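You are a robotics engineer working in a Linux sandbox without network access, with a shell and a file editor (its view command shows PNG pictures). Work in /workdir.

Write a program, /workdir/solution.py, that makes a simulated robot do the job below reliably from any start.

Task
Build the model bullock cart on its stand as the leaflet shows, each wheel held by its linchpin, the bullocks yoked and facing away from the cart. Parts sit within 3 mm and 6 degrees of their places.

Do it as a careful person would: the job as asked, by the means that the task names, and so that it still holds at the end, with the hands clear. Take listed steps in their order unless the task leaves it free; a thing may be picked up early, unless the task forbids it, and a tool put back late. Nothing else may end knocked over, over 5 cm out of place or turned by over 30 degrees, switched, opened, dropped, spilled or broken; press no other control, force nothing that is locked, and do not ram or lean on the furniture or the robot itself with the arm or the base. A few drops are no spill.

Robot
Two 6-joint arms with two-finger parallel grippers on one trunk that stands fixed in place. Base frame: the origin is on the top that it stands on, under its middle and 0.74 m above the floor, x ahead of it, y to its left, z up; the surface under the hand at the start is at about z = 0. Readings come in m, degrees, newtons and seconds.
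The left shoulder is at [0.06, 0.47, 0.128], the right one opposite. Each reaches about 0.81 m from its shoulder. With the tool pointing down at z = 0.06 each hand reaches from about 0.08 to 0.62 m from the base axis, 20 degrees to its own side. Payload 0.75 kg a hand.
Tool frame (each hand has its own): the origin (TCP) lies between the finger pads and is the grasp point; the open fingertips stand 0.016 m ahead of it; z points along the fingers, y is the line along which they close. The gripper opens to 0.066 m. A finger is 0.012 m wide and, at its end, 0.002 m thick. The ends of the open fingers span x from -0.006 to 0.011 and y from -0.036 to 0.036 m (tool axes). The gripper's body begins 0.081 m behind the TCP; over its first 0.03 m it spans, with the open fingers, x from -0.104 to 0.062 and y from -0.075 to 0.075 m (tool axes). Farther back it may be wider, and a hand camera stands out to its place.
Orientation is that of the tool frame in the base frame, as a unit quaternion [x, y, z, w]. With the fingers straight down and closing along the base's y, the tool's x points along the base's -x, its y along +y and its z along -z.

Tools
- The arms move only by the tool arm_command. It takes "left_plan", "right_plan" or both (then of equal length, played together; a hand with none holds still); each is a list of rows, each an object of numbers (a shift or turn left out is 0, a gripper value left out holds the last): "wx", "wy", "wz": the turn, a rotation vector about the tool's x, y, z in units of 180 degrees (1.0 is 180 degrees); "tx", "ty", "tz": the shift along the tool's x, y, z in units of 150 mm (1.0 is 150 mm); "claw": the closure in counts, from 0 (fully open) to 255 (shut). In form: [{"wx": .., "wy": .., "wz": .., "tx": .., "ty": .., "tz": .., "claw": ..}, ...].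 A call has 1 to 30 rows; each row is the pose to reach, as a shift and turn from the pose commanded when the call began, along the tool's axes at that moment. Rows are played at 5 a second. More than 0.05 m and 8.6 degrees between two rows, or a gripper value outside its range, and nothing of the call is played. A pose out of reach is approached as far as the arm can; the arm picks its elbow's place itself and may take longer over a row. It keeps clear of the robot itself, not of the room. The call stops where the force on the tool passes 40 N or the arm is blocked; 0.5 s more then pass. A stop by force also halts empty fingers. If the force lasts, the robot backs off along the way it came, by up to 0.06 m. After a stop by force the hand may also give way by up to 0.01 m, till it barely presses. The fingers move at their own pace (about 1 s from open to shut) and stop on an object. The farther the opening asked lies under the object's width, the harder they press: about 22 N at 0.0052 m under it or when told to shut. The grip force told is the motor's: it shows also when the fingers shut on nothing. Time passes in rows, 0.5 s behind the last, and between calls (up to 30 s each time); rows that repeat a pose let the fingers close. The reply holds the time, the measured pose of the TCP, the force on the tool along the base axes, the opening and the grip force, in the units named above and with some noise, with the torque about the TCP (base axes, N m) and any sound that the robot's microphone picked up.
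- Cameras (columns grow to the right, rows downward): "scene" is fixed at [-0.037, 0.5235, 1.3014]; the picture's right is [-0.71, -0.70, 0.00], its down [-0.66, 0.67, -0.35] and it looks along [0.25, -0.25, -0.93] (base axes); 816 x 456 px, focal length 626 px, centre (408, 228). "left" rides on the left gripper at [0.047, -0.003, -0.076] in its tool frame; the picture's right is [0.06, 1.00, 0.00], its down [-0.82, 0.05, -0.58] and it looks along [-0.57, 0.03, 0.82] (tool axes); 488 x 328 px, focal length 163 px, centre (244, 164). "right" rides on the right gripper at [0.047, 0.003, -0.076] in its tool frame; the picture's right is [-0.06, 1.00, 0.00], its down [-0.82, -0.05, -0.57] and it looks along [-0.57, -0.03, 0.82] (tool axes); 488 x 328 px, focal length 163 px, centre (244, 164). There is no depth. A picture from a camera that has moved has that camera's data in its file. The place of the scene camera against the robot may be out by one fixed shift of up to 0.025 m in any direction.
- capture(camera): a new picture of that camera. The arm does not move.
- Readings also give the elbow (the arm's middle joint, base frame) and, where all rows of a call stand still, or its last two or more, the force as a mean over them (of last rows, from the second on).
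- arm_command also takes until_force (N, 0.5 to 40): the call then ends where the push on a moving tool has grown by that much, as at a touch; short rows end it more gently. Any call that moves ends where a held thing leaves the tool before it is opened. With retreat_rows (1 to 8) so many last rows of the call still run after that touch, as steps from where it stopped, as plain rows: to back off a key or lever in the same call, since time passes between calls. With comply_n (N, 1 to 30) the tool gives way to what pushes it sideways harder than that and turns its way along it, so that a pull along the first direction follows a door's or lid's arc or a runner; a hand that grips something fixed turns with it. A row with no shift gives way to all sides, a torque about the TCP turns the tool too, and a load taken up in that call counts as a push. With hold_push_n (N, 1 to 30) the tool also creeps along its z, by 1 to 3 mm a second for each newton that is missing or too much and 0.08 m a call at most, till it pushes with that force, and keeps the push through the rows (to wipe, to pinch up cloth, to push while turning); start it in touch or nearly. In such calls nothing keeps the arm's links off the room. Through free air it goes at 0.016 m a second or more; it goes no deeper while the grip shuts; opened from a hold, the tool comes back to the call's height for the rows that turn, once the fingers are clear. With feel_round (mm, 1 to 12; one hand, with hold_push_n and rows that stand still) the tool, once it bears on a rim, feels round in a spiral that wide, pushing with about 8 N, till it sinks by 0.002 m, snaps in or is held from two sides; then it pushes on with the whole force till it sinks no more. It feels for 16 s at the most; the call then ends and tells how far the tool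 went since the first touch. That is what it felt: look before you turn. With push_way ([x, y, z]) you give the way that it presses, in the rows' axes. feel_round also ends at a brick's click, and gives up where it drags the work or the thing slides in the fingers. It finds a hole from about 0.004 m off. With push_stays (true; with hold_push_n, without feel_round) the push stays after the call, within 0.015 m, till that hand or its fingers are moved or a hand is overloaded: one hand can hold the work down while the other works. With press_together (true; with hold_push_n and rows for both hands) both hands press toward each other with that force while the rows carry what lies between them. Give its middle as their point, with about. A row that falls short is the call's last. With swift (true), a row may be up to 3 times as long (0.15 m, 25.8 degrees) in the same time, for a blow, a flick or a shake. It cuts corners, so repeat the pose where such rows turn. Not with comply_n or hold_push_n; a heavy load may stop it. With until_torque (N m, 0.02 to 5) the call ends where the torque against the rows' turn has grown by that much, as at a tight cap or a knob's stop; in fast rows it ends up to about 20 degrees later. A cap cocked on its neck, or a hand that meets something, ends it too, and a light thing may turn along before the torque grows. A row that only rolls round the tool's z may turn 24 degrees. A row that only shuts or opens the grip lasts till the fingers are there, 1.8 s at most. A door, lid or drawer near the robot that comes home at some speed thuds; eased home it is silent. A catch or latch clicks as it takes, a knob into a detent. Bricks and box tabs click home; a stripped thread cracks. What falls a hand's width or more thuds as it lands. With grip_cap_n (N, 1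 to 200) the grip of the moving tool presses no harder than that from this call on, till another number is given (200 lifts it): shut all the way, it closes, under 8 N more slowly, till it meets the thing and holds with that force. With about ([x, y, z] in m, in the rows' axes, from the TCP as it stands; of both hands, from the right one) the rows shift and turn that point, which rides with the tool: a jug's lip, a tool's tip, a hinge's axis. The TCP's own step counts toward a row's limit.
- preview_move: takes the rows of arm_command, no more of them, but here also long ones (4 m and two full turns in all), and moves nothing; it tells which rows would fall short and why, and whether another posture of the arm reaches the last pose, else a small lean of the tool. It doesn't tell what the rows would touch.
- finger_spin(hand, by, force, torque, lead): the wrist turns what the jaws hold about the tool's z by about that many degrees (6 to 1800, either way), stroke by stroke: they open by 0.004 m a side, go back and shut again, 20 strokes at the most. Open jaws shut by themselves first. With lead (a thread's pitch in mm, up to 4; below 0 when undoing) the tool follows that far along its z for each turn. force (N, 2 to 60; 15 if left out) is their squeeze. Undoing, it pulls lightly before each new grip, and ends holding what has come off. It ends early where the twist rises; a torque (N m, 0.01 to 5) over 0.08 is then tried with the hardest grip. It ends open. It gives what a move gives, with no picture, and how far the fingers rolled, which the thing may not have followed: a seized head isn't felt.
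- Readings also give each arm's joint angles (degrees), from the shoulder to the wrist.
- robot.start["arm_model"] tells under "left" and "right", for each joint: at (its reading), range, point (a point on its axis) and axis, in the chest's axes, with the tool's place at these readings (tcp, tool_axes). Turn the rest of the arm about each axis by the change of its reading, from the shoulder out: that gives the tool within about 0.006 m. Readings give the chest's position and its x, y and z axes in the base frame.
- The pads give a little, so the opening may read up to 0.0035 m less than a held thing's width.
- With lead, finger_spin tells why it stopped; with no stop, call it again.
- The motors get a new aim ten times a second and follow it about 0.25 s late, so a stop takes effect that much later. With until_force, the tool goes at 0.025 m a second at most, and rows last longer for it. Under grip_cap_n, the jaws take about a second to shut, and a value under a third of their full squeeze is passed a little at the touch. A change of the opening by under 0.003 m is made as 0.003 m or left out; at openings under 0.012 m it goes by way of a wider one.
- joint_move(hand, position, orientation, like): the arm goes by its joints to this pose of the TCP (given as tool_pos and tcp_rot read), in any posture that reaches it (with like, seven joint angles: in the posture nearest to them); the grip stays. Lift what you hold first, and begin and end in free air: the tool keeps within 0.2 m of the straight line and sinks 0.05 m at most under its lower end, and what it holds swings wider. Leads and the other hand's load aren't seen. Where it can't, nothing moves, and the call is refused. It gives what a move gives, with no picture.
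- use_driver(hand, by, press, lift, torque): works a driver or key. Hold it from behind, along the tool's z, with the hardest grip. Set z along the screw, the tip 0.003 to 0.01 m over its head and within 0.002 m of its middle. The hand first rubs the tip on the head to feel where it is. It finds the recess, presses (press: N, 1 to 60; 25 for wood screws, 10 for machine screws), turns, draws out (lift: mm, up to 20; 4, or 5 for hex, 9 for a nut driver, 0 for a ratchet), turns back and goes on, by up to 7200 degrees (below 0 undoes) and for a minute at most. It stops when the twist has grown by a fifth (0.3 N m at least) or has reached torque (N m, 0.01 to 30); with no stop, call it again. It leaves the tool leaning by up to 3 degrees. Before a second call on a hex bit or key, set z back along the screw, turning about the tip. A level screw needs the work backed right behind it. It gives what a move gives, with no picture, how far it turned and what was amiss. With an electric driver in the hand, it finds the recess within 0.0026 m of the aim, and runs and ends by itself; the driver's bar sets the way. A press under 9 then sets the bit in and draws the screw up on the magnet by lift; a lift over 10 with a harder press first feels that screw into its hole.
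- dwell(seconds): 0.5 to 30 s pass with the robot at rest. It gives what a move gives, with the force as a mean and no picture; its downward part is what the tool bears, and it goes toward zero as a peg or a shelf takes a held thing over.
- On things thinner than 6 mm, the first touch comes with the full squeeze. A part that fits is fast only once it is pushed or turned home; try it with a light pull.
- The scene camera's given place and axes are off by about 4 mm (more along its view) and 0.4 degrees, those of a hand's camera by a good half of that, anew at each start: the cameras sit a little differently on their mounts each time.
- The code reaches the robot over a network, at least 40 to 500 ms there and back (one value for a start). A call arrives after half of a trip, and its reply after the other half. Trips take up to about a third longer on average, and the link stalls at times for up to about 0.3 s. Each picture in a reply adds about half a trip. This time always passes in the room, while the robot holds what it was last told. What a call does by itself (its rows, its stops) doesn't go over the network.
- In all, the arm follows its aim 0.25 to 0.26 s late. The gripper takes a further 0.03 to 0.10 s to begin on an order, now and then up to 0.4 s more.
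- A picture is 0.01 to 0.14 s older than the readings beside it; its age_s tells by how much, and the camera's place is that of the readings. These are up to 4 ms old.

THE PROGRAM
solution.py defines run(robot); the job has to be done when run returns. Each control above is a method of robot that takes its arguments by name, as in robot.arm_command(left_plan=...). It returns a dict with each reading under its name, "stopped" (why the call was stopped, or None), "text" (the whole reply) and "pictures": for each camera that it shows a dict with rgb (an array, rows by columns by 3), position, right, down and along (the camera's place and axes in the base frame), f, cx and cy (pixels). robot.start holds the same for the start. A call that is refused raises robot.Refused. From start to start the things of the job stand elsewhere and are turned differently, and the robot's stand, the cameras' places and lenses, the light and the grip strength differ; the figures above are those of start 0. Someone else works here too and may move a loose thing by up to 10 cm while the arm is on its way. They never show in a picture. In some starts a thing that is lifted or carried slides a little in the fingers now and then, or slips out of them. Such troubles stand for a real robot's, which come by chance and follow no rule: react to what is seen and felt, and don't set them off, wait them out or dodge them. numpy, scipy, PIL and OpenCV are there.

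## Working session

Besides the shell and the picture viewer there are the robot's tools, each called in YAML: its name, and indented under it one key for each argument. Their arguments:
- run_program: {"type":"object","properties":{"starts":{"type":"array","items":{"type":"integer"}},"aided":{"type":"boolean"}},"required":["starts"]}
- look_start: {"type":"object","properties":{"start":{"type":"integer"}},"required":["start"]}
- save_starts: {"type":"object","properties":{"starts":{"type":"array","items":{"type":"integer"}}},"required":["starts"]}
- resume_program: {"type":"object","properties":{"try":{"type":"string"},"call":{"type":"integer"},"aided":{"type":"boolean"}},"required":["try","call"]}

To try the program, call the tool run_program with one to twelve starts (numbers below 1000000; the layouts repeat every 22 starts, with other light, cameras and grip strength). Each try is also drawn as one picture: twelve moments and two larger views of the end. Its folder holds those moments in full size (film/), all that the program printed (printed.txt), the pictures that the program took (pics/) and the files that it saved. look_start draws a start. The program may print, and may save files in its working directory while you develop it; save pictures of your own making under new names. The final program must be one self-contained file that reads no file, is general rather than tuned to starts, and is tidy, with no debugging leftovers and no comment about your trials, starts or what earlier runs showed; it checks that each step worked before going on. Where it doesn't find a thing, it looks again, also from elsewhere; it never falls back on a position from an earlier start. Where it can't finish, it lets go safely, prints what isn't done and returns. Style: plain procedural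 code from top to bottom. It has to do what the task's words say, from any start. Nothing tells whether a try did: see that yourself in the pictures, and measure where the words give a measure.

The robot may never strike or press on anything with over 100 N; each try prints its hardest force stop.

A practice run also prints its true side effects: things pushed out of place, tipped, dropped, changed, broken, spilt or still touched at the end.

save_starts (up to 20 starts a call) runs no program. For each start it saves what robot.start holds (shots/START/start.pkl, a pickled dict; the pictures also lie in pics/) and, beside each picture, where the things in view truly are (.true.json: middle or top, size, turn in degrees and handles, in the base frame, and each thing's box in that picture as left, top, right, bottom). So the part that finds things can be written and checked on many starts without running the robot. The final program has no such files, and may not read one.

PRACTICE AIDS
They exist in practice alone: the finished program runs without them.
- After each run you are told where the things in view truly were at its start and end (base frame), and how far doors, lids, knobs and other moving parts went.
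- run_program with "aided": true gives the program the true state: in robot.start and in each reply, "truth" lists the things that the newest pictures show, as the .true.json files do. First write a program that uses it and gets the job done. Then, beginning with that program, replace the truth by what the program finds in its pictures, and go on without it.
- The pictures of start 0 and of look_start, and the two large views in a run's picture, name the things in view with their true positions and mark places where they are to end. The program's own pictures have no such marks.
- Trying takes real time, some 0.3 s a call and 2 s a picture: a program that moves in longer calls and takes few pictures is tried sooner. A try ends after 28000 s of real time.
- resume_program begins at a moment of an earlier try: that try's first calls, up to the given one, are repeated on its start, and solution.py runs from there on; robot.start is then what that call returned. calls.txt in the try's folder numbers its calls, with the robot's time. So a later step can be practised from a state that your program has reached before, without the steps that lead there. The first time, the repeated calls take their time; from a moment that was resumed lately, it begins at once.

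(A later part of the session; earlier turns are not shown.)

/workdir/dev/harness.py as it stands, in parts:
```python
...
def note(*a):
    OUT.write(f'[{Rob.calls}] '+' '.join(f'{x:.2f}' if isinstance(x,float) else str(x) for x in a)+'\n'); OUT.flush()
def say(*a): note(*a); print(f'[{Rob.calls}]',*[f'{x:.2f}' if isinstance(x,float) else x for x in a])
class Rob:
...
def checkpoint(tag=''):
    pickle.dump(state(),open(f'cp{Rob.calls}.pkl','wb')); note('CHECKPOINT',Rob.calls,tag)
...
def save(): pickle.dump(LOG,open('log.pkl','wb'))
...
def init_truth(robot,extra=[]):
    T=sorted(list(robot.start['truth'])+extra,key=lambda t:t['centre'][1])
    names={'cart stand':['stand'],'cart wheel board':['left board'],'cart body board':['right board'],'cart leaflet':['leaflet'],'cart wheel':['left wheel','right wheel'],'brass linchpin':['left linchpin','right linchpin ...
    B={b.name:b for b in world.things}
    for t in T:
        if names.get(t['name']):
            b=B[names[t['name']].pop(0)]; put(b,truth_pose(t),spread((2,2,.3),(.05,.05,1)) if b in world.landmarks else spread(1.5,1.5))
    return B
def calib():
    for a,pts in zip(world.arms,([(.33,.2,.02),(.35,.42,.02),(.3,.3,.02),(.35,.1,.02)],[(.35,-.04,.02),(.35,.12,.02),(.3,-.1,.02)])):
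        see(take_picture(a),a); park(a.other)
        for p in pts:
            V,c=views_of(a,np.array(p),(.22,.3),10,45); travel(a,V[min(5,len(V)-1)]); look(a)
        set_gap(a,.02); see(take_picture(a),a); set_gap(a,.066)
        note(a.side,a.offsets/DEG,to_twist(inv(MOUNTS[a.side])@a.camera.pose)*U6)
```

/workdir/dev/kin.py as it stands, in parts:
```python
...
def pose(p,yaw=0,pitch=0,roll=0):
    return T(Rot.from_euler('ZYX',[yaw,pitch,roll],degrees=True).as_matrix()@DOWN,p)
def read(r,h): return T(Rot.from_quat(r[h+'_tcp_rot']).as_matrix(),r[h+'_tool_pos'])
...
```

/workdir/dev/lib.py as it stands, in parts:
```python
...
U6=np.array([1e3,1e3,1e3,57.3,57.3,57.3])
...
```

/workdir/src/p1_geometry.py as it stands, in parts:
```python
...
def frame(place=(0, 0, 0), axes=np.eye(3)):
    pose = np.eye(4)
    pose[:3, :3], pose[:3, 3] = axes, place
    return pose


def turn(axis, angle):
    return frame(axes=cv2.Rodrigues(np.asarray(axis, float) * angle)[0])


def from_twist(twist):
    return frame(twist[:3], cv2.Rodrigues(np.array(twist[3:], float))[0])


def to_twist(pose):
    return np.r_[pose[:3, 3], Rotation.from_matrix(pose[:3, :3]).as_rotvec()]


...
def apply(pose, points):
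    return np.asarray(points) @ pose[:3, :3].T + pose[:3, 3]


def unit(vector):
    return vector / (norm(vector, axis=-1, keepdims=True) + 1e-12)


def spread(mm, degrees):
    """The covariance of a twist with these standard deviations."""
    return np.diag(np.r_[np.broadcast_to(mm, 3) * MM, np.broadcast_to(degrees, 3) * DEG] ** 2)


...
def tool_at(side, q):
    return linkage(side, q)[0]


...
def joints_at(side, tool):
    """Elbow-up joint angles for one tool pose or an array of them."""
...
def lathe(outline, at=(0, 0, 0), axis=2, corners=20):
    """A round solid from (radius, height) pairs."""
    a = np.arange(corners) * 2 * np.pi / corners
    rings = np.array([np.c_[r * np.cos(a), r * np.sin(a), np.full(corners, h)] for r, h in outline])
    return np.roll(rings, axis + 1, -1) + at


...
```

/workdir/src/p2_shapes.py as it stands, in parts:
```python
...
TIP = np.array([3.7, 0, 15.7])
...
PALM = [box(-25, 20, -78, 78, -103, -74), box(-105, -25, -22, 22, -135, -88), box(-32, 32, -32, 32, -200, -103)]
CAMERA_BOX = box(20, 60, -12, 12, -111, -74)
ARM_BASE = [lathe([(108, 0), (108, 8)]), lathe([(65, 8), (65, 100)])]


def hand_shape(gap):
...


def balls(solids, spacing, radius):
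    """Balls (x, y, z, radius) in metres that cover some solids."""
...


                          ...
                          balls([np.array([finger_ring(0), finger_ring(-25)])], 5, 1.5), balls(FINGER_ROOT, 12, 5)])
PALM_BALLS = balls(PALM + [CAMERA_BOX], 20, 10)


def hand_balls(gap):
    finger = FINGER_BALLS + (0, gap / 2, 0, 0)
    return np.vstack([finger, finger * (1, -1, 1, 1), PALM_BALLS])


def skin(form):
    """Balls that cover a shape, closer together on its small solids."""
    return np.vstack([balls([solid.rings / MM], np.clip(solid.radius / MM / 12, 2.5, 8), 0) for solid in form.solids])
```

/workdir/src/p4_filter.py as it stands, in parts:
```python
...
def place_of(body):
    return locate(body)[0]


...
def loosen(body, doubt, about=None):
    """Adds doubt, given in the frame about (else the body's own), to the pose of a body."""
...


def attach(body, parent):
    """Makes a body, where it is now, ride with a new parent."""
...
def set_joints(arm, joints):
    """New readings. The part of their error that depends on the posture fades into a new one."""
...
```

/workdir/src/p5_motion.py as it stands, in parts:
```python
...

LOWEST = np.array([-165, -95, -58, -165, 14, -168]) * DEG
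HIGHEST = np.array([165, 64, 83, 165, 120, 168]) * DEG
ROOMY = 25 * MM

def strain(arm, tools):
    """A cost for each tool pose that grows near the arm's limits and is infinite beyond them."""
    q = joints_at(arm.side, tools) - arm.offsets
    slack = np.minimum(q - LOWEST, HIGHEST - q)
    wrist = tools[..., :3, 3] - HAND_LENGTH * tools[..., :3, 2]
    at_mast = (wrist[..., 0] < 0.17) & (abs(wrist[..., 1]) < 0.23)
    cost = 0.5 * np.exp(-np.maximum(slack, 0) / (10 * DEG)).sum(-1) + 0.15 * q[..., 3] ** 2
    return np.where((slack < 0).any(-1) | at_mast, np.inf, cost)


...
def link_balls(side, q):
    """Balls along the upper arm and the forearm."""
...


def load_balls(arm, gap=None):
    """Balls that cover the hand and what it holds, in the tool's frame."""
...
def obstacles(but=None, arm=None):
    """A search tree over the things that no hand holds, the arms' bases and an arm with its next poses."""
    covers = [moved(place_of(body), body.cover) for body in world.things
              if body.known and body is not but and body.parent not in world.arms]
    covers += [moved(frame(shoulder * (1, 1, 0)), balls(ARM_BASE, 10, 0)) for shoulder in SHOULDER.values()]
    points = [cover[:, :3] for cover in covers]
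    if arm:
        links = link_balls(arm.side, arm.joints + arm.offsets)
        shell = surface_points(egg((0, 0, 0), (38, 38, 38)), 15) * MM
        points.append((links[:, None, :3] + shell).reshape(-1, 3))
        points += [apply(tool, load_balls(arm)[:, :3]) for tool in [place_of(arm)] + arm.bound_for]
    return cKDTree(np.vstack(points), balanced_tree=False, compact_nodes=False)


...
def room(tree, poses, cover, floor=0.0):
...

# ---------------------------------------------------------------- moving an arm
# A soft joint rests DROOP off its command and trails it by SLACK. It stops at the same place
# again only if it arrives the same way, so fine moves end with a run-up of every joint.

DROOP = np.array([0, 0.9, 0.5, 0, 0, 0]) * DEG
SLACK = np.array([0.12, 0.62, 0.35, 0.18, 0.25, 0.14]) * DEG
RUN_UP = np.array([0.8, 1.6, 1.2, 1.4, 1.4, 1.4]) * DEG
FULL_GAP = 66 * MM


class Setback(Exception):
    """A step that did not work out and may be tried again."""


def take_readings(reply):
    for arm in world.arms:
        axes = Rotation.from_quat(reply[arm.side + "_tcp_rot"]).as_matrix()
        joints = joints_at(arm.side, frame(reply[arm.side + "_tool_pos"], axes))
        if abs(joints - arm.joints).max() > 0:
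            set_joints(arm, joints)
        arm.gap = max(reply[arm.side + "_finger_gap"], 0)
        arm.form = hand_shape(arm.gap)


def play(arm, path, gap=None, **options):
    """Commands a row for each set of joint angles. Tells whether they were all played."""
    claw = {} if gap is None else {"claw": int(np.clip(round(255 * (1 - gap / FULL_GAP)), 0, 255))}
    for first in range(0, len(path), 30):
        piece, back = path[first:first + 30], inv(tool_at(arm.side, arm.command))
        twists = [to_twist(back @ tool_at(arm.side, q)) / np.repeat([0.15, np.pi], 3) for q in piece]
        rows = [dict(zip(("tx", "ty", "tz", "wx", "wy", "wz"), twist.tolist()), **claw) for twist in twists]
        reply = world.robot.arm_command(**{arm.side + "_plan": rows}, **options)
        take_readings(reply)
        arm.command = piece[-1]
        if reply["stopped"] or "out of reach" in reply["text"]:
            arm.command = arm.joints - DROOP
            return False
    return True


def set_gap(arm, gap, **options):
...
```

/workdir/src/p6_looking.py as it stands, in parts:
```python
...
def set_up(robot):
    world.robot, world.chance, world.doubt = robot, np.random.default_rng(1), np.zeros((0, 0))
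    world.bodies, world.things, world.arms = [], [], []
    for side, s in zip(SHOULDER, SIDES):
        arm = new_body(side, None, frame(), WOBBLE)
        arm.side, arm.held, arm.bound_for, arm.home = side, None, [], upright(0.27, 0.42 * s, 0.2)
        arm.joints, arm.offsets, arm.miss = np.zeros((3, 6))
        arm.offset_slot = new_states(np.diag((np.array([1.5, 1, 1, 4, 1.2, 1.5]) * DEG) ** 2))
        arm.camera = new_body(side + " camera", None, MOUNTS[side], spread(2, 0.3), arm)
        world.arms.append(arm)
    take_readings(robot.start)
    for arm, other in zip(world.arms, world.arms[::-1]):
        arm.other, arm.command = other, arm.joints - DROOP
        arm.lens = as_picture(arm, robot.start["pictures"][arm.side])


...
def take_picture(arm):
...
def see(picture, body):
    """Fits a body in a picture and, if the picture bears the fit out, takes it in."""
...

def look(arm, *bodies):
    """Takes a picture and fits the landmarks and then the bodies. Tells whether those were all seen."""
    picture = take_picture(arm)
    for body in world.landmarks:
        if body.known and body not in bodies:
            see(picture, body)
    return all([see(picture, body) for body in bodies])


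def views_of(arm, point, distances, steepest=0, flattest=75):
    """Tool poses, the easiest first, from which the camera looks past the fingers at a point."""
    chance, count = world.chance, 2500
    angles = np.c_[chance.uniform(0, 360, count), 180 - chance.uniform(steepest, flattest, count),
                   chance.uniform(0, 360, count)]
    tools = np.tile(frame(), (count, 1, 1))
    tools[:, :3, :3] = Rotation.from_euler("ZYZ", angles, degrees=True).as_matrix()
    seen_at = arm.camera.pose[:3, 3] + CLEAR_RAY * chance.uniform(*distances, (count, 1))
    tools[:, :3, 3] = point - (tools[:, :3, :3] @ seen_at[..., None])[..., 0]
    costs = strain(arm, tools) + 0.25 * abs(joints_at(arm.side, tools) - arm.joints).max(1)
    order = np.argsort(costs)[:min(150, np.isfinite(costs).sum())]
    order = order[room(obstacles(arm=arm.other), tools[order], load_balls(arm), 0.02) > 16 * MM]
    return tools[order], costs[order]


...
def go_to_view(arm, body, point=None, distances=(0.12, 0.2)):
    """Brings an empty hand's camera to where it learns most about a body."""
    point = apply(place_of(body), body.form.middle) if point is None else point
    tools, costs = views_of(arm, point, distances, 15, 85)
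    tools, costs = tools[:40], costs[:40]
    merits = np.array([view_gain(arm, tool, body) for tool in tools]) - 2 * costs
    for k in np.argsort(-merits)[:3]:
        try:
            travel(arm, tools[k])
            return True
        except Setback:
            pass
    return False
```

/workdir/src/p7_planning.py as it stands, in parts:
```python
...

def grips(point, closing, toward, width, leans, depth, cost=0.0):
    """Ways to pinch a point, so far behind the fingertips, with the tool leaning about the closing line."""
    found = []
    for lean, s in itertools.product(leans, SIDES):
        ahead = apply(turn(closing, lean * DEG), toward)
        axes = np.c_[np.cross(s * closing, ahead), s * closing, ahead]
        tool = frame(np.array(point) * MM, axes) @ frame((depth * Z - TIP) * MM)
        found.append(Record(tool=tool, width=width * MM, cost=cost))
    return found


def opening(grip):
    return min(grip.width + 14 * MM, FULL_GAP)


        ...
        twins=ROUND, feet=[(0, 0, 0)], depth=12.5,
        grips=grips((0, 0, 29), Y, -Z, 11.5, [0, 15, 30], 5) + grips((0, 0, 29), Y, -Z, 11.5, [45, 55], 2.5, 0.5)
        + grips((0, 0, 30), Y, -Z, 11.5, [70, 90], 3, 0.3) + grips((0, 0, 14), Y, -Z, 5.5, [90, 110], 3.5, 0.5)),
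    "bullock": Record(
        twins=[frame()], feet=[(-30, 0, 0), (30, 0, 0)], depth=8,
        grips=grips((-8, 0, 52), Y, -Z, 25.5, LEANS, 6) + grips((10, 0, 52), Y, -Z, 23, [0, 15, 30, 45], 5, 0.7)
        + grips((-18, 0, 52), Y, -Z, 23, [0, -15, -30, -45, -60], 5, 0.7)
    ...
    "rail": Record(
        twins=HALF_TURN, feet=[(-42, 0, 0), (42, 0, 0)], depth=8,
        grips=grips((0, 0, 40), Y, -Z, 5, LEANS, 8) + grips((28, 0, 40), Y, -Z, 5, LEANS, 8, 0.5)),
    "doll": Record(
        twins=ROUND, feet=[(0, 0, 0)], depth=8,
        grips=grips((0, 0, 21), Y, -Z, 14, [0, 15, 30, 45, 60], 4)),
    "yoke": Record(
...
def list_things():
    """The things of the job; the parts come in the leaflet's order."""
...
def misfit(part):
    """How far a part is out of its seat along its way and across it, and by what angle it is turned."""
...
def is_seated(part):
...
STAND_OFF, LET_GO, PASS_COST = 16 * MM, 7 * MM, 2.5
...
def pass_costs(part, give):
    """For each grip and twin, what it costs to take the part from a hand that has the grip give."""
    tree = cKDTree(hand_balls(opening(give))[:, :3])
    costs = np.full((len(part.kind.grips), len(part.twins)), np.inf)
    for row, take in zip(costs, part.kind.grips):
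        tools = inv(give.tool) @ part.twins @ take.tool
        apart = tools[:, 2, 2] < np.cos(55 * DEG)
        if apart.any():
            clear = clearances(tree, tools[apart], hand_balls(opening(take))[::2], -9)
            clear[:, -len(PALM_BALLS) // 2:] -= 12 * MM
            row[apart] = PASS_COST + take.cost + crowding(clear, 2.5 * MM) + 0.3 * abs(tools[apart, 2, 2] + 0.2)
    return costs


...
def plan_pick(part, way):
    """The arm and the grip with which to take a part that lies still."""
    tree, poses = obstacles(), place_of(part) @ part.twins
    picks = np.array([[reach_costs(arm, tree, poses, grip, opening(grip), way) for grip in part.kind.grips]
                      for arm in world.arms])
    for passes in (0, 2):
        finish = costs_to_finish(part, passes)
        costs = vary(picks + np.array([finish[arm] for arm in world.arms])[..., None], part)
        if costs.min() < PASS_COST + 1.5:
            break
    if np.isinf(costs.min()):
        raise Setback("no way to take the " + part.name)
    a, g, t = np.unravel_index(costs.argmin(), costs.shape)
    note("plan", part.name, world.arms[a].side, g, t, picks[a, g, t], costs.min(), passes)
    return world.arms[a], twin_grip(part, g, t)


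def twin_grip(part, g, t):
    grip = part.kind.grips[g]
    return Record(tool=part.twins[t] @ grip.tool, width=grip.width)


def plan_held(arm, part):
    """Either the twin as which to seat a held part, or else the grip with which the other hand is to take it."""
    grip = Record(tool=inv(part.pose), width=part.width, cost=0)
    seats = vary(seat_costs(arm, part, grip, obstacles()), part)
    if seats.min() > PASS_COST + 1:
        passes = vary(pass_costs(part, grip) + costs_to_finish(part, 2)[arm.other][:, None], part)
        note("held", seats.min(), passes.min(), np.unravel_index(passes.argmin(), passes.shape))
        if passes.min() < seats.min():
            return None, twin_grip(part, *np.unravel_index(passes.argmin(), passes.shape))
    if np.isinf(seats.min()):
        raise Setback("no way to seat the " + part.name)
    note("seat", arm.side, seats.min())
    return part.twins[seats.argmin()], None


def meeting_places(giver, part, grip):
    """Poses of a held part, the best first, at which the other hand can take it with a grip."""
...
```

```bash
cd /workdir
python3 - <<'E'
s=open('src/p2_shapes.py').read()
s=s.replace("ARM_BASE = [lathe([(108, 0), (108, 8)]), lathe([(65, 8), (65, 100)])]\n","")
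s=s.replace('''def hand_balls(gap):''','''PALM_BALLS_MARK


def hand_balls(gap):''').replace('''PALM_BALLS = balls(PALM + [CAMERA_BOX], 20, 10)


PALM_BALLS_MARK''','''PALM_BALLS = balls(PALM + [CAMERA_BOX], 20, 10)
BASE_BALLS = balls([lathe([(105, 0), (105, 8)]), lathe([(85, 8), (85, 95)]), lathe([(50, 95), (50, 180)])], 7, 0)''')
s=s[:s.index('def skin(')]+'''def skin(form):
    """Balls that cover a shape, closer together on its small solids and along its sharp edges."""
    sharp = form.kind == CREASE
    lines = [np.linspace(a, b, int(norm(a - b) / (2 * MM)), endpoint=False)
             for a, b in zip(form.starts[sharp], form.ends[sharp])]
    faces = [balls([solid.rings / MM], np.clip(solid.radius / MM / 12, 2.5, 7), 0) for solid in form.solids]
    return np.vstack(faces + [np.c_[line, np.zeros(len(line))] for line in lines])
'''
open('src/p2_shapes.py','w').write(s)

s=open('src/p5_motion.py').read()
s=s.replace('''LOWEST = np.array([-165, -95, -58, -165, 14, -168]) * DEG
HIGHEST = np.array([165, 64, 83, 165, 120, 168]) * DEG
''','''# The robot's trunk stops each waist at the side where it stands.
LIMITS = {"left": np.array([[-75, -95, -58, -165, 14, -170], [150, 64, 84, 165, 121, 170]]) * DEG,
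          "right": np.array([[-150, -95, -58, -165, 14, -170], [75, 64, 84, 165, 121, 170]]) * DEG}
''').replace('''    slack = np.minimum(q - LOWEST, HIGHEST - q)
    wrist = tools[..., :3, 3] - HAND_LENGTH * tools[..., :3, 2]
    at_mast = (wrist[..., 0] < 0.17) & (abs(wrist[..., 1]) < 0.23)
    cost = 0.5 * np.exp(-np.maximum(slack, 0) / (10 * DEG)).sum(-1) + 0.15 * q[..., 3] ** 2
    return np.where((slack < 0).any(-1) | at_mast, np.inf, cost)
''','''    spare = np.minimum(q - LIMITS[arm.side][0], LIMITS[arm.side][1] - q)
    cost = 0.6 * np.exp(-np.maximum(spare, 0) / (8 * DEG)).sum(-1) + 0.15 * q[..., 3] ** 2
    return np.where((spare < 0).any(-1), np.inf, cost)
''').replace("balls(ARM_BASE, 10, 0)","BASE_BALLS")
a=s.index('# ---------------------------------------------------------------- moving an arm')
s=s[:a]+'''# ---------------------------------------------------------------- moving an arm
# A soft joint rests DROOP off its command and trails it by SLACK. It stops at the same place
# again only if it arrives the same way, so fine moves end with a run-up of the joints.

DROOP = np.array([0, 1.0, 0.5, 0, 0, 0]) * DEG
SLACK = np.array([0.11, 0.62, 0.36, 0.15, 0.2, 0.13]) * DEG
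RUN_UP = np.array([1.0, 2.0, 1.6, 1.8, 1.8, 1.8]) * DEG
SHOULDER_ONLY = np.eye(6)[1]
FULL_GAP = 66 * MM


class Setback(Exception):
    """A step that did not work out and may be tried again."""


def take_readings(reply):
    for arm in world.arms:
        axes = Rotation.from_quat(reply[arm.side + "_tcp_rot"]).as_matrix()
        joints = joints_at(arm.side, frame(reply[arm.side + "_tool_pos"], axes))
        if abs(joints - arm.joints).max() > 0:
            set_joints(arm, joints)
        arm.gap = max(reply[arm.side + "_finger_gap"], 0)
        arm.form = hand_shape(arm.gap)


def plan_for(arm, path, gap):
    """The argument that takes an arm through some commanded joint angles."""
    back = inv(tool_at(arm.side, arm.command))
    claw = {} if gap is None else {"claw": int(np.clip(round(255 * (1 - gap / FULL_GAP)), 0, 255))}
    twists = [to_twist(back @ tool_at(arm.side, q)) / np.repeat([0.15, np.pi], 3) for q in path]
    return {arm.side + "_plan": [dict(zip(("tx", "ty", "tz", "wx", "wy", "wz"), t.tolist()), **claw) for t in twists]}


def play(arm, path, gap=None):
    """Commands a row for each set of joint angles. Tells whether they were all played."""
    for first in range(0, len(path), 30):
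        piece = path[first:first + 30]
        reply = world.robot.arm_command(**plan_for(arm, piece, gap))
        take_readings(reply)
        arm.command = piece[-1]
        if reply["stopped"] or "out of reach" in reply["text"]:
            arm.command = arm.joints - arm.lag.mean(0)
            return False
    return True


def readings_for(arm, tool):
    """The joint readings at which the tool truly has this pose."""
    return joints_at(arm.side, tool @ inv(arm.pose)) - arm.offsets


def command_for(arm, readings, ways=0):
    """The command at which the joints stop at these readings when they arrive in these directions."""
    return readings - arm.lag.mean(0) - ways * (arm.lag[0] - arm.lag[1]) / 2


def allowed(arm, tool, gap):
    """Asks the robot whether it would let the hand have this pose."""
    path = [command_for(arm, readings_for(arm, tool))]
    return "no clear posture" not in world.robot.preview_move(**plan_for(arm, path, gap))["text"]


def set_gap(arm, gap):
    """Works the fingers, with the arm no longer pushing in any direction."""
    play(arm, [command_for(arm, arm.joints)] * 4, gap)


def tools_along(arm, path):
    return np.array([tool_at(arm.side, q + arm.offsets) for q in path])


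def steps_between(arm, start, end, length, angle):
    """Joint angles from start (left out) to end, in tool steps of about this length and angle at most."""
    tools = tools_along(arm, np.linspace(start, end, 9))
    steps = np.array([to_twist(inv(a) @ b) for a, b in zip(tools, tools[1:])])
    count = 8 * max(norm(steps[:, :3], axis=1).max() / length, norm(steps[:, 3:], axis=1).max() / angle)
    return list(np.linspace(start, end, int(count) + 2)[1:])


def route_is_clear(arm, tree, corners):
    """Whether a path keeps clear; near its ends it may be as tight as they are."""
    if np.isinf(strain(arm, tools_along(arm, corners[1:]))).any():
        return False
    path = corners[:1] + [q for a, b in zip(corners, corners[1:]) for q in steps_between(arm, a, b, 0.015, 5 * DEG)]
    tools = tools_along(arm, path)
    clear = room(tree, tools, load_balls(arm))
    from_ends = norm(tools[:, None, :3, 3] - tools[[0, -1], :3, 3], axis=2)
    if (clear < np.minimum((clear[[0, -1]] - 3 * MM + 0.15 * from_ends).min(1), 18 * MM)).any():
        return False
    return room(tree, frame(), np.vstack([link_balls(arm.side, q + arm.offsets) for q in path[1::3]])) > 0


def travel(arm, tool):
    """Goes to a pose round the obstacles, to within the joints' slack."""
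    tree, chance = obstacles(arm=arm.other), world.chance
    here, goal = place_of(arm), readings_for(arm, tool)
    for attempt in range(60):
        corners = [arm.joints]
        for end in (here, tool)[:2 * (attempt > 0)]:
            aside = chance.normal(size=3) * 0.03 * (attempt > 8) - end[:3, 2] * 0.04 * (attempt % 2 == 0)
            corners.append(readings_for(arm, frame(aside + Z * 0.018 * (attempt % 9 + 1)) @ end))
        if attempt > 20:
            corners.insert(2, readings_for(arm, arm.home) + chance.normal(size=6) * 0.15)
        corners = corners[:1] + list(np.clip(corners[1:] + [goal], *(LIMITS[arm.side] + [[1e-4], [-1e-4]])))
        if route_is_clear(arm, tree, corners[:-1] + [goal]):
            break
    else:
        raise Setback("no clear way for the %s arm" % arm.side)
    path = [arm.command]
    for corner in corners[1:]:
        path += steps_between(arm, path[-1], command_for(arm, corner), 0.03 if arm.held else 0.04, 7.5 * DEG)
        path.append(path[-1])
    if not play(arm, path[1:]):
        raise Setback("the %s arm was stopped on its way" % arm.side)


def park(arm):
    if norm(place_of(arm)[:3, 3] - arm.home[:3, 3]) > 0.03:
        travel(arm, arm.home)


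def line_between(arm, start, end, step=5 * MM):
    """Joint readings along a straight line of tool poses. Joints that would hardly turn are kept still."""
    twist = to_twist(inv(start) @ end)
    parts = np.linspace(0, 1, int(max(norm(twist[:3]) / step, norm(twist[3:]) / (3 * DEG))) + 2)
    line = np.array([readings_for(arm, start @ from_twist(twist * part)) for part in parts])
    return np.where(np.ptp(line, axis=0) < 0.12 * DEG, line[-1], line)


def follow(arm, line):
    """Moves along a line of readings, taking up the slack of each joint just before it is to turn."""
    ways = np.sign(np.diff(line, axis=0))
    commands = list(command_for(arm, line, np.vstack([ways, ways[-1]])))
    return play(arm, commands + commands[-1:])


def shift(arm, way):
    """Moves the hand straight by a short way in the base frame."""
    here = place_of(arm)
    return follow(arm, line_between(arm, here, frame(way) @ here))


def dip(arm, tool):
    """The turn of the shoulder alone that lowers the tool by a millimetre."""
    return SHOULDER_ONLY * MM / norm((tool[:3, 3] - SHOULDER[arm.side])[:2])


def off_line(arm, line, points, along, joints=None):
    """How far some points of the hand are from the end of a line, with a weight for the way along it."""
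    joints = arm.joints if joints is None else joints
    here, before, end = (apply(tool_at(arm.side, q), points) for q in (joints, line[-2], line[-1]))
    way = unit(end - before)
    return norm(here - end - (1 - along) * way * ((here - end) * way).sum(1, keepdims=True), axis=1).max()


def settle(arm, line, points, along, tolerance, rounds=8):
    """Runs up along a line of readings, and again, until some points of the hand end within the tolerance."""
    still = np.ptp(line, axis=0) == 0
    ways = np.where(still, 1, np.sign(line[-1] - line[-2]))
    for attempt in range(rounds):
        shares = [off_line(arm, line, points, along, line[-1] + error) for error in np.diag(arm.joints - line[-1])]
        again = ~still | (np.array(shares) > 0.4 * tolerance)
        aims = command_for(arm, line, ways)
        aims[2:] -= 0.7 * SLACK * still
        path = steps_between(arm, arm.command, aims[0] - ways * 2 * SLACK, 0.015, 6 * DEG)
        path += [aims[0] - ways * RUN_UP * part for part in (1, 1, 0.5)] + list(aims) + [aims[-1]]
        if not play(arm, np.where(again, path, arm.command)):
            raise Setback("the %s arm was stopped near its goal" % arm.side)
        error = np.clip(arm.joints - line[-1], -1.5 * DEG, 1.5 * DEG) * again
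        arm.lag = arm.lag + error / (1 + 0.7 * attempt) * np.where([ways > 0, ways < 0], 1, 0.7)
        note("settle", attempt, off_line(arm, line, points, along) / MM, (arm.joints - line[-1]) / DEG, ways * again)
        if off_line(arm, line, points, along) < tolerance * (1 + 0.12 * attempt):
            break
'''
open('src/p5_motion.py','w').write(s)

s=open('src/p6_looking.py').read()
s=s.replace("        arm.joints, arm.offsets, arm.miss = np.zeros((3, 6))\n","        arm.joints, arm.offsets, arm.lag = np.zeros(6), np.zeros(6), np.array([DROOP - SLACK, DROOP + SLACK])\n")
a=s.index('def look('); b=s.index('def views_of(')
s=s[:a]+'''def track(picture, body, doubt, about=None):
    """As see, but if that fails the body is sought farther afield, by multiples of a doubt."""
    kept = world.doubt.copy()
    for wider in (0, 1, 3.5):
        loosen(body, doubt * wider**2, about)
        if see(picture, body):
            return True
    world.doubt = kept
    return False


SLID, JOGGED = spread((2.5, 2.5, 0), (0, 0, 1.2)), spread(1.5, 3)


def look(arm, *bodies):
    """Takes a picture and fits the landmarks and then the bodies. Tells whether those were all seen."""
    picture = take_picture(arm)
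    for body in world.landmarks:
        if body.known and body not in bodies:
            track(picture, body, SLID) if body is world.stand else see(picture, body)
    return all([track(picture, body, *likely_shift(body)) for body in bodies])


def likely_shift(body):
    """The doubt of a body that was disturbed, and the frame in which it is given."""
    if body.parent in world.arms:
        return spread((1.5, 0.5, 1.5), (2, 5, 2)), place_of(body.parent) @ frame((TIP - 5 * Z) * MM)
    return SLID if body in world.landmarks and not body.parent else JOGGED, frame(middle_of(body))


def disturb(body, size=1.0):
    doubt, about = likely_shift(body)
    loosen(body, doubt * size**2, about)


def middle_of(body):
    return apply(place_of(body), body.form.middle)


'''+s[b:]
s=s.replace("apply(place_of(body), body.form.middle) if point is None","middle_of(body) if point is None")
open('src/p6_looking.py','w').write(s)

s=open('src/p7_planning.py').read()
s=s.replace("    return min(grip.width + 14 * MM, FULL_GAP)","    return min(grip.width + grip.spare, FULL_GAP)")
s=s.replace("def grips(point, closing, toward, width, leans, depth, cost=0.0):","def grips(point, closing, toward, width, leans, depth, cost=0.0, spare=14):")
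s=s.replace("width=width * MM, cost=cost))","width=width * MM, spare=spare * MM, cost=cost))")
s=s.replace('''        grips=grips((0, 0, 29), Y, -Z, 11.5, [0, 15, 30], 5) + grips((0, 0, 29), Y, -Z, 11.5, [45, 55], 2.5, 0.5)
        + grips((0, 0, 30), Y, -Z, 11.5, [70, 90], 3, 0.3) + grips((0, 0, 14), Y, -Z, 5.5, [90, 110], 3.5, 0.5)),''','''        grips=grips((0, 0, 29), Y, -Z, 11.5, [0, 15, 30], 5, 0, 10) + grips((0, 0, 29), Y, -Z, 11.5, [45, 55], 2.5, 0.5, 9)
        + grips((0, 0, 30), Y, -Z, 11.5, [70, 90], 3, 0.3, 8) + grips((0, 0, 14), Y, -Z, 5.5, [90, 110], 3.5, 0.5, 8)
        + [grip for x in (-2.5, 0, 2.5) for grip in grips((x, 0, 18.5), Z, Y, 37, [0], 3, 1.0, 10)]),''')
s=s.replace("return Record(tool=part.twins[t] @ grip.tool, width=grip.width)","return Record(tool=part.twins[t] @ grip.tool, width=grip.width, spare=grip.spare)")
s=s.replace("grip = Record(tool=inv(part.pose), width=part.width, cost=0)","grip = Record(tool=inv(part.pose), width=part.width, spare=LET_GO, cost=0)")
s=s.replace("hand_balls(opening(give))[:, :3]","hand_balls(give.width + LET_GO)[:, :3]")
a=s.index("    if np.isinf(costs.min()):\n        raise Setback(\"no way to take"); b=s.index('def twin_grip')
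s=s[:a]+'''    for best in np.argsort(costs, axis=None)[:min(40, np.isfinite(costs).sum())]:
        a, g, t = np.unravel_index(best, costs.shape)
        arm, grip = world.arms[a], twin_grip(part, g, t)
        inward = unit((SHOULDER[arm.side] - middle_of(part)) * (1, 1, 0))
        if allowed(arm, frame(3 * MM * inward) @ place_of(part) @ grip.tool, opening(grip)):
            note("plan", part.name, arm.side, g, t, picks[a, g, t], costs[a, g, t], costs.min(), passes)
            return arm, grip
    raise Setback("no way to take the " + part.name)


'''+s[b:]
open('src/p7_planning.py','w').write(s)

s=open('dev/harness.py').read()
s=s.replace("'miss'","'lag'")
open('dev/harness.py','w').write(s)
E
cat > src/p8_actions.py <<'E'


# ---------------------------------------------------------------- taking, passing and seating a part

FINGERTIPS = np.array([TIP]) * MM


def has_hold(arm, width):
    return max(width - 5 * MM, 1 * MM) < arm.gap < width + 3 * MM


def watch(arm, size, watcher=None):
    """Measures how the part lies in the hand, with the hand's own camera and perhaps the other's."""
    if arm.gap < 0.8 * MM:
        raise Setback("the %s is no longer held" % arm.held.name)
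    disturb(arm.held, size)
    return any([look(camera, arm.held) for camera in (arm, watcher) if camera])


def close_on(arm, part, grip, way):
    """Brings the open hand in along a way to a grip on the part, and shuts it."""
    def tool(out):
        return frame(way * out) @ place_of(part) @ grip.tool

    set_gap(arm, opening(grip))
    travel(arm, tool(1.3))
    if not look(arm, part):
        raise Setback("the %s is not where it was" % part.name)
    settle(arm, line_between(arm, tool(1.3), tool(0.8)), FINGERTIPS, 0.6, 1.5 * MM, 3)
    look(arm, part)
    for attempt in range(3):
        line = line_between(arm, tool(0.9), tool(0))
        if off_line(arm, line, FINGERTIPS, 0.8) < 1.1 * MM:
            break
        settle(arm, line, FINGERTIPS, 0.8, 0.7 * MM, 5)
        look(arm, part)
    note("at grip", to_twist(inv(tool(0)) @ place_of(arm)) * U6)
    set_gap(arm, 0)
    note("gap", arm.gap / MM, grip.width / MM)
    if not has_hold(arm, grip.width):
        set_gap(arm, opening(grip))
        shift(arm, way)
        raise Setback("the fingers missed the " + part.name)
    attach(part, arm)
    arm.held, part.width = part, grip.width


def let_go(arm, way):
    """Opens the fingers a little and draws them off along a way; upward, at first by the shoulder alone."""
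    set_gap(arm, arm.gap + LET_GO + 1 * MM)
    arm.held = None
    if unit(way)[2] > 0.99:
        follow(arm, arm.joints - np.outer((0, 5, 10, 14), dip(arm, place_of(arm))))
    shift(arm, way)


def pick(part):
    way = Z * 28 * MM
    if go_to_view(min(world.arms, key=lambda arm: norm(middle_of(part) - SHOULDER[arm.side])), part):
        look(min(world.arms, key=lambda arm: norm(middle_of(part) - SHOULDER[arm.side])), part)
    arm, grip = plan_pick(part, way)
    park(arm.other)
    close_on(arm, part, grip, way)
    shift(arm, way)
    watch(arm, 1)
    note("lifted", to_twist(inv(grip.tool) @ inv(part.pose)) * U6, arm.gap / MM)


def hand_over(giver, part, grip):
    taker = giver.other
    places = meeting_places(giver, part, grip)
    if not len(places):
        raise Setback("no place to pass the " + part.name)
    park(taker)
    travel(giver, places[0] @ inv(part.pose))
    watch(giver, 0.5)
    close_on(taker, part, grip, -(places[0] @ grip.tool)[:3, 2] * 25 * MM)
    let_go(giver, -place_of(giver)[:3, 2] * 35 * MM)
    watch(taker, 1, giver)
    note("passed", to_twist(inv(grip.tool) @ inv(part.pose)) * U6, taker.gap / MM)


def way_in(arm, part, tool_for):
    """Lines of readings: one that ends just before the seat, and one on from there into it."""
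    reach = max(part.depth - 13 * MM, -1.5 * MM)
    if abs(part.way[2]) < 0.5:
        before = tool_for(part.depth + 3 * MM)
        return (line_between(arm, tool_for(part.depth + STAND_OFF), before, 3 * MM),
                line_between(arm, before, tool_for(reach), 2.5 * MM))
    # Going down by the shoulder alone leaves the other joints where they have settled.
    tool = tool_for(part.depth - 0.7 * MM)
    rim, down = readings_for(arm, tool), dip(arm, tool)
    inside = line_between(arm, tool_for(part.depth - 4.5 * MM), tool_for(reach), 2.5 * MM)
    return rim - np.outer((15, 15, 12, 8.5, 5), down), np.vstack([rim + np.outer((-4, -2, 0, 2, 3), down), inside])


def seat(arm, part, twin):
    nudge = np.zeros(3)

    def tool_for(out):
        return place_of(part.base) @ frame(part.way * out + nudge) @ part.seat @ twin @ inv(part.pose)

    park(arm.other)
    travel(arm, tool_for(part.depth + STAND_OFF))
    watch(arm, 0.7)
    arm.bound_for = [tool_for(part.depth * k) for k in (0, 0.5, 1)]
    mouth = apply(tool_for(part.depth) @ part.pose, np.mean(part.kind.feet, 0) * MM)
    watcher = arm.other if go_to_view(arm.other, part, mouth) else None
    arm.bound_for = []
    checkpoint("standoff")
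    tolerance = part.kind.tolerance * MM
    for attempt in range(6):
        for aiming in range(5):
            watch(arm, 0.1, watcher)
            before, inside = way_in(arm, part, tool_for)
            feet = apply(part.pose, np.array(part.kind.feet) * MM)
            note("aim", off_line(arm, before, feet, 0.1) / MM, np.array(misfit(part)) * U6[1:4])
            if aiming and off_line(arm, before, feet, 0.1) < tolerance * (1 + 0.25 * aiming):
                break
            settle(arm, before, feet, 0.1, tolerance if aiming else 2 * tolerance)
        follow(arm, inside)
        for push in range(3):
            disturb(world.stand, 0.4)
            watch(arm, 0.8, watcher)
            out, across, angle = misfit(part)
            note("entered", out / MM, across / MM, angle / DEG, "hand", to_twist(inv(tool_for(0)) @ place_of(arm)) * U6)
            if out < 1.2 * MM or out > part.depth - 2.5 * MM:
                break
            follow(arm, line_between(arm, place_of(arm), tool_for(-MM * (push + part.way[2])), 2.5 * MM))
        if out < 3 * MM:
            break
        shift(arm, place_of(part.base)[:3, :3] @ part.way * (part.depth + 8 * MM - out))
        disturb(world.stand, 0.4)
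        disturb(part, 0.5)
        nudge = np.cross(part.way, world.chance.normal(size=3)) * 0.15 * MM * attempt
    else:
        raise Setback("the %s does not go in" % part.name)
    attach(part, part.base)
    let_go(arm, Z * 20 * MM)
    disturb(world.stand, 0.4)
    disturb(part, 0.6)
    for camera in filter(None, (arm, watcher)):
        look(camera, part)
    note("released", np.array(misfit(part)) * U6[1:4])
    part.done = is_seated(part)


def build_in(part):
    while not part.done and part.tries < 3:
        holder = part.parent if part.parent in world.arms else None
        try:
            if not holder:
                pick(part)
            else:
                twin, grip = plan_held(holder, part)
                if grip:
                    hand_over(holder, part, grip)
                else:
                    seat(holder, part, twin)
                    part.tries += 1
        except Setback as setback:
            say(setback)
            part.tries += 1
        checkpoint(part.name)
E
python3 - <<'E'
s=open('/workdir/src/p7_planning.py').read()
for d,t in (('35.5',.7),('12.5',.3),('11.5',.45),('14',.45)): s=s.replace(f'depth={d},\n',f'depth={d}, tolerance={t},\n')
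s=s.replace('(30, 0, 0)], depth=8,\n','(30, 0, 0)], depth=8, tolerance=0.27,\n').replace('(42, 0, 0)], depth=8,\n','(42, 0, 0)], depth=8, tolerance=0.27,\n').replace('[(0, 0, 0)], depth=8,\n','[(0, 0, 0)], depth=8, tolerance=0.5,\n')
open('/workdir/src/p7_planning.py','w').write(s)
E
grep -c tolerance src/p7_planning.py
cat > solution.py <<'E'
import sys; sys.path.insert(0,'/workdir/dev')
from harness import *
def run(robot):
  try:
    robot=Rob(robot); set_up(robot); list_things()
    B=init_truth(robot,[dict(name='green peg doll',centre=[.182,.403,.021],yaw=0,tilt=0)]); calib(); checkpoint('calibrated')
    for p in world.parts:
        t=time.process_time(); build_in(p); say(p.name,p.done,p.tries,np.array(misfit(p))*U6[1:4],time.process_time()-t)
        if p.parent in world.arms or (p.name=='bed' and not p.done): break
        if p.name=='bed': world.landmarks.append(p)
    for a in world.arms: park(a)
  finally: save()
E
```

```text
7
```

run_program:
  starts: [0]
  aided: true

```text
start 0: the program crashed; ended at 194 s after 110 calls; force stops 0; side effects: cart wheel is still touched; picture: runs/014_start0/film.png
truly, at the start (base frame, m): cart stand middle [0.328, 0.199, 0.04], turned -86.0 degrees; cart wheel middle [0.405, 0.525, 0.044], turned 0.0 degrees; brass linchpin middle [0.191, 0.578, 0.006], turned 168.0 degrees; cart side rail middle [0.416, -0.087, 0.026], turned -91.0 degrees; cart wheel middle [0.405, 0.45, 0.044], turned 0.0 degrees; brass linchpin middle [0.265, 0.47, 0.023], turned -90.0 degrees; cart side rail middle [0.415, -0.142, 0.026], turned -91.0 degrees; white toy bullock middle [0.394, 0.37, 0.047], turned -90.0 degrees; black toy bullock middle [0.417, -0.027, 0.047], turned -91.0 degrees; cart bed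 middle [0.354, 0.04, 0.035], turned -91.0 degrees; cart yoke middle [0.266, -0.088, 0.027], turned -91.0 degrees; cart body board middle [0.347, -0.04, 0.011], turned -91.0 degrees; cart leaflet middle [0.607, 0.179, 0.133], turned -91.0 degrees; green cloth middle [0.388, -0.278, 0.024], its own corners [[0.387, -0.268, 0.001], [0.304, -0.326, 0.002], [0.439, -0.246, 0.033], [0.515, -0.295, 0.001]], 17% lying open; cart wheel board middle [0.345, 0.45, 0.007], turned -90.0 degrees; yellow plug middle [0.259, -0.392, 0.02], turned -90.0 degrees
truly, at the end (base frame, m): cart stand middle [0.34, 0.137, 0.048], turned -93.0 degrees; cart wheel middle [0.405, 0.525, 0.044], turned 0.0 degrees; brass linchpin middle [0.191, 0.578, 0.006], turned 168.0 degrees; cart side rail middle [0.404, -0.146, 0.026], turned -97.0 degrees; cart wheel middle [0.403, 0.091, 0.072], turned -41.0 degrees; brass linchpin middle [0.265, 0.47, 0.023], turned -90.0 degrees; cart side rail middle [0.397, -0.201, 0.026], turned -97.0 degrees; white toy bullock middle [0.394, 0.37, 0.047], turned -90.0 degrees; black toy bullock middle [0.411, -0.086, 0.047], turned -97.0 degrees; cart bed middle [0.354, -0.014, 0.035], turned -97.0 degrees; cart yoke middle [0.256, -0.132, 0.027], turned -97.0 degrees; green peg doll middle [0.183, 0.403, 0.021], turned -133.0 degrees; yellow plug middle [0.259, -0.434, 0.02], turned -90.0 degrees; yellow plug middle [0.259, -0.392, 0.02], turned -90.0 degrees; green plug middle [0.259, -0.476, 0.02], turned -90.0 degrees; green plug middle [0.259, -0.518, 0.02], turned -90.0 degrees
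[110] no clear way for the left arm
[110] no clear way for the left arm
[110] left wheel False 3 [-8.11 12.39  9.4 ] 22.48
Traceback (most recent call last):
  File "solution.py", line 11, in run
    for a in world.arms: park(a)
                         ~~~~^^^
  File "/workdir/src/p5_motion.py", line 179, in park
    travel(arm, arm.home)
    ~~~~~~^^^^^^^^^^^^^^^
  File "/workdir/src/p5_motion.py", line 168, in travel
    raise Setback("no clear way for the %s arm" % arm.side)
lib.Setback: no clear way for the left arm
```

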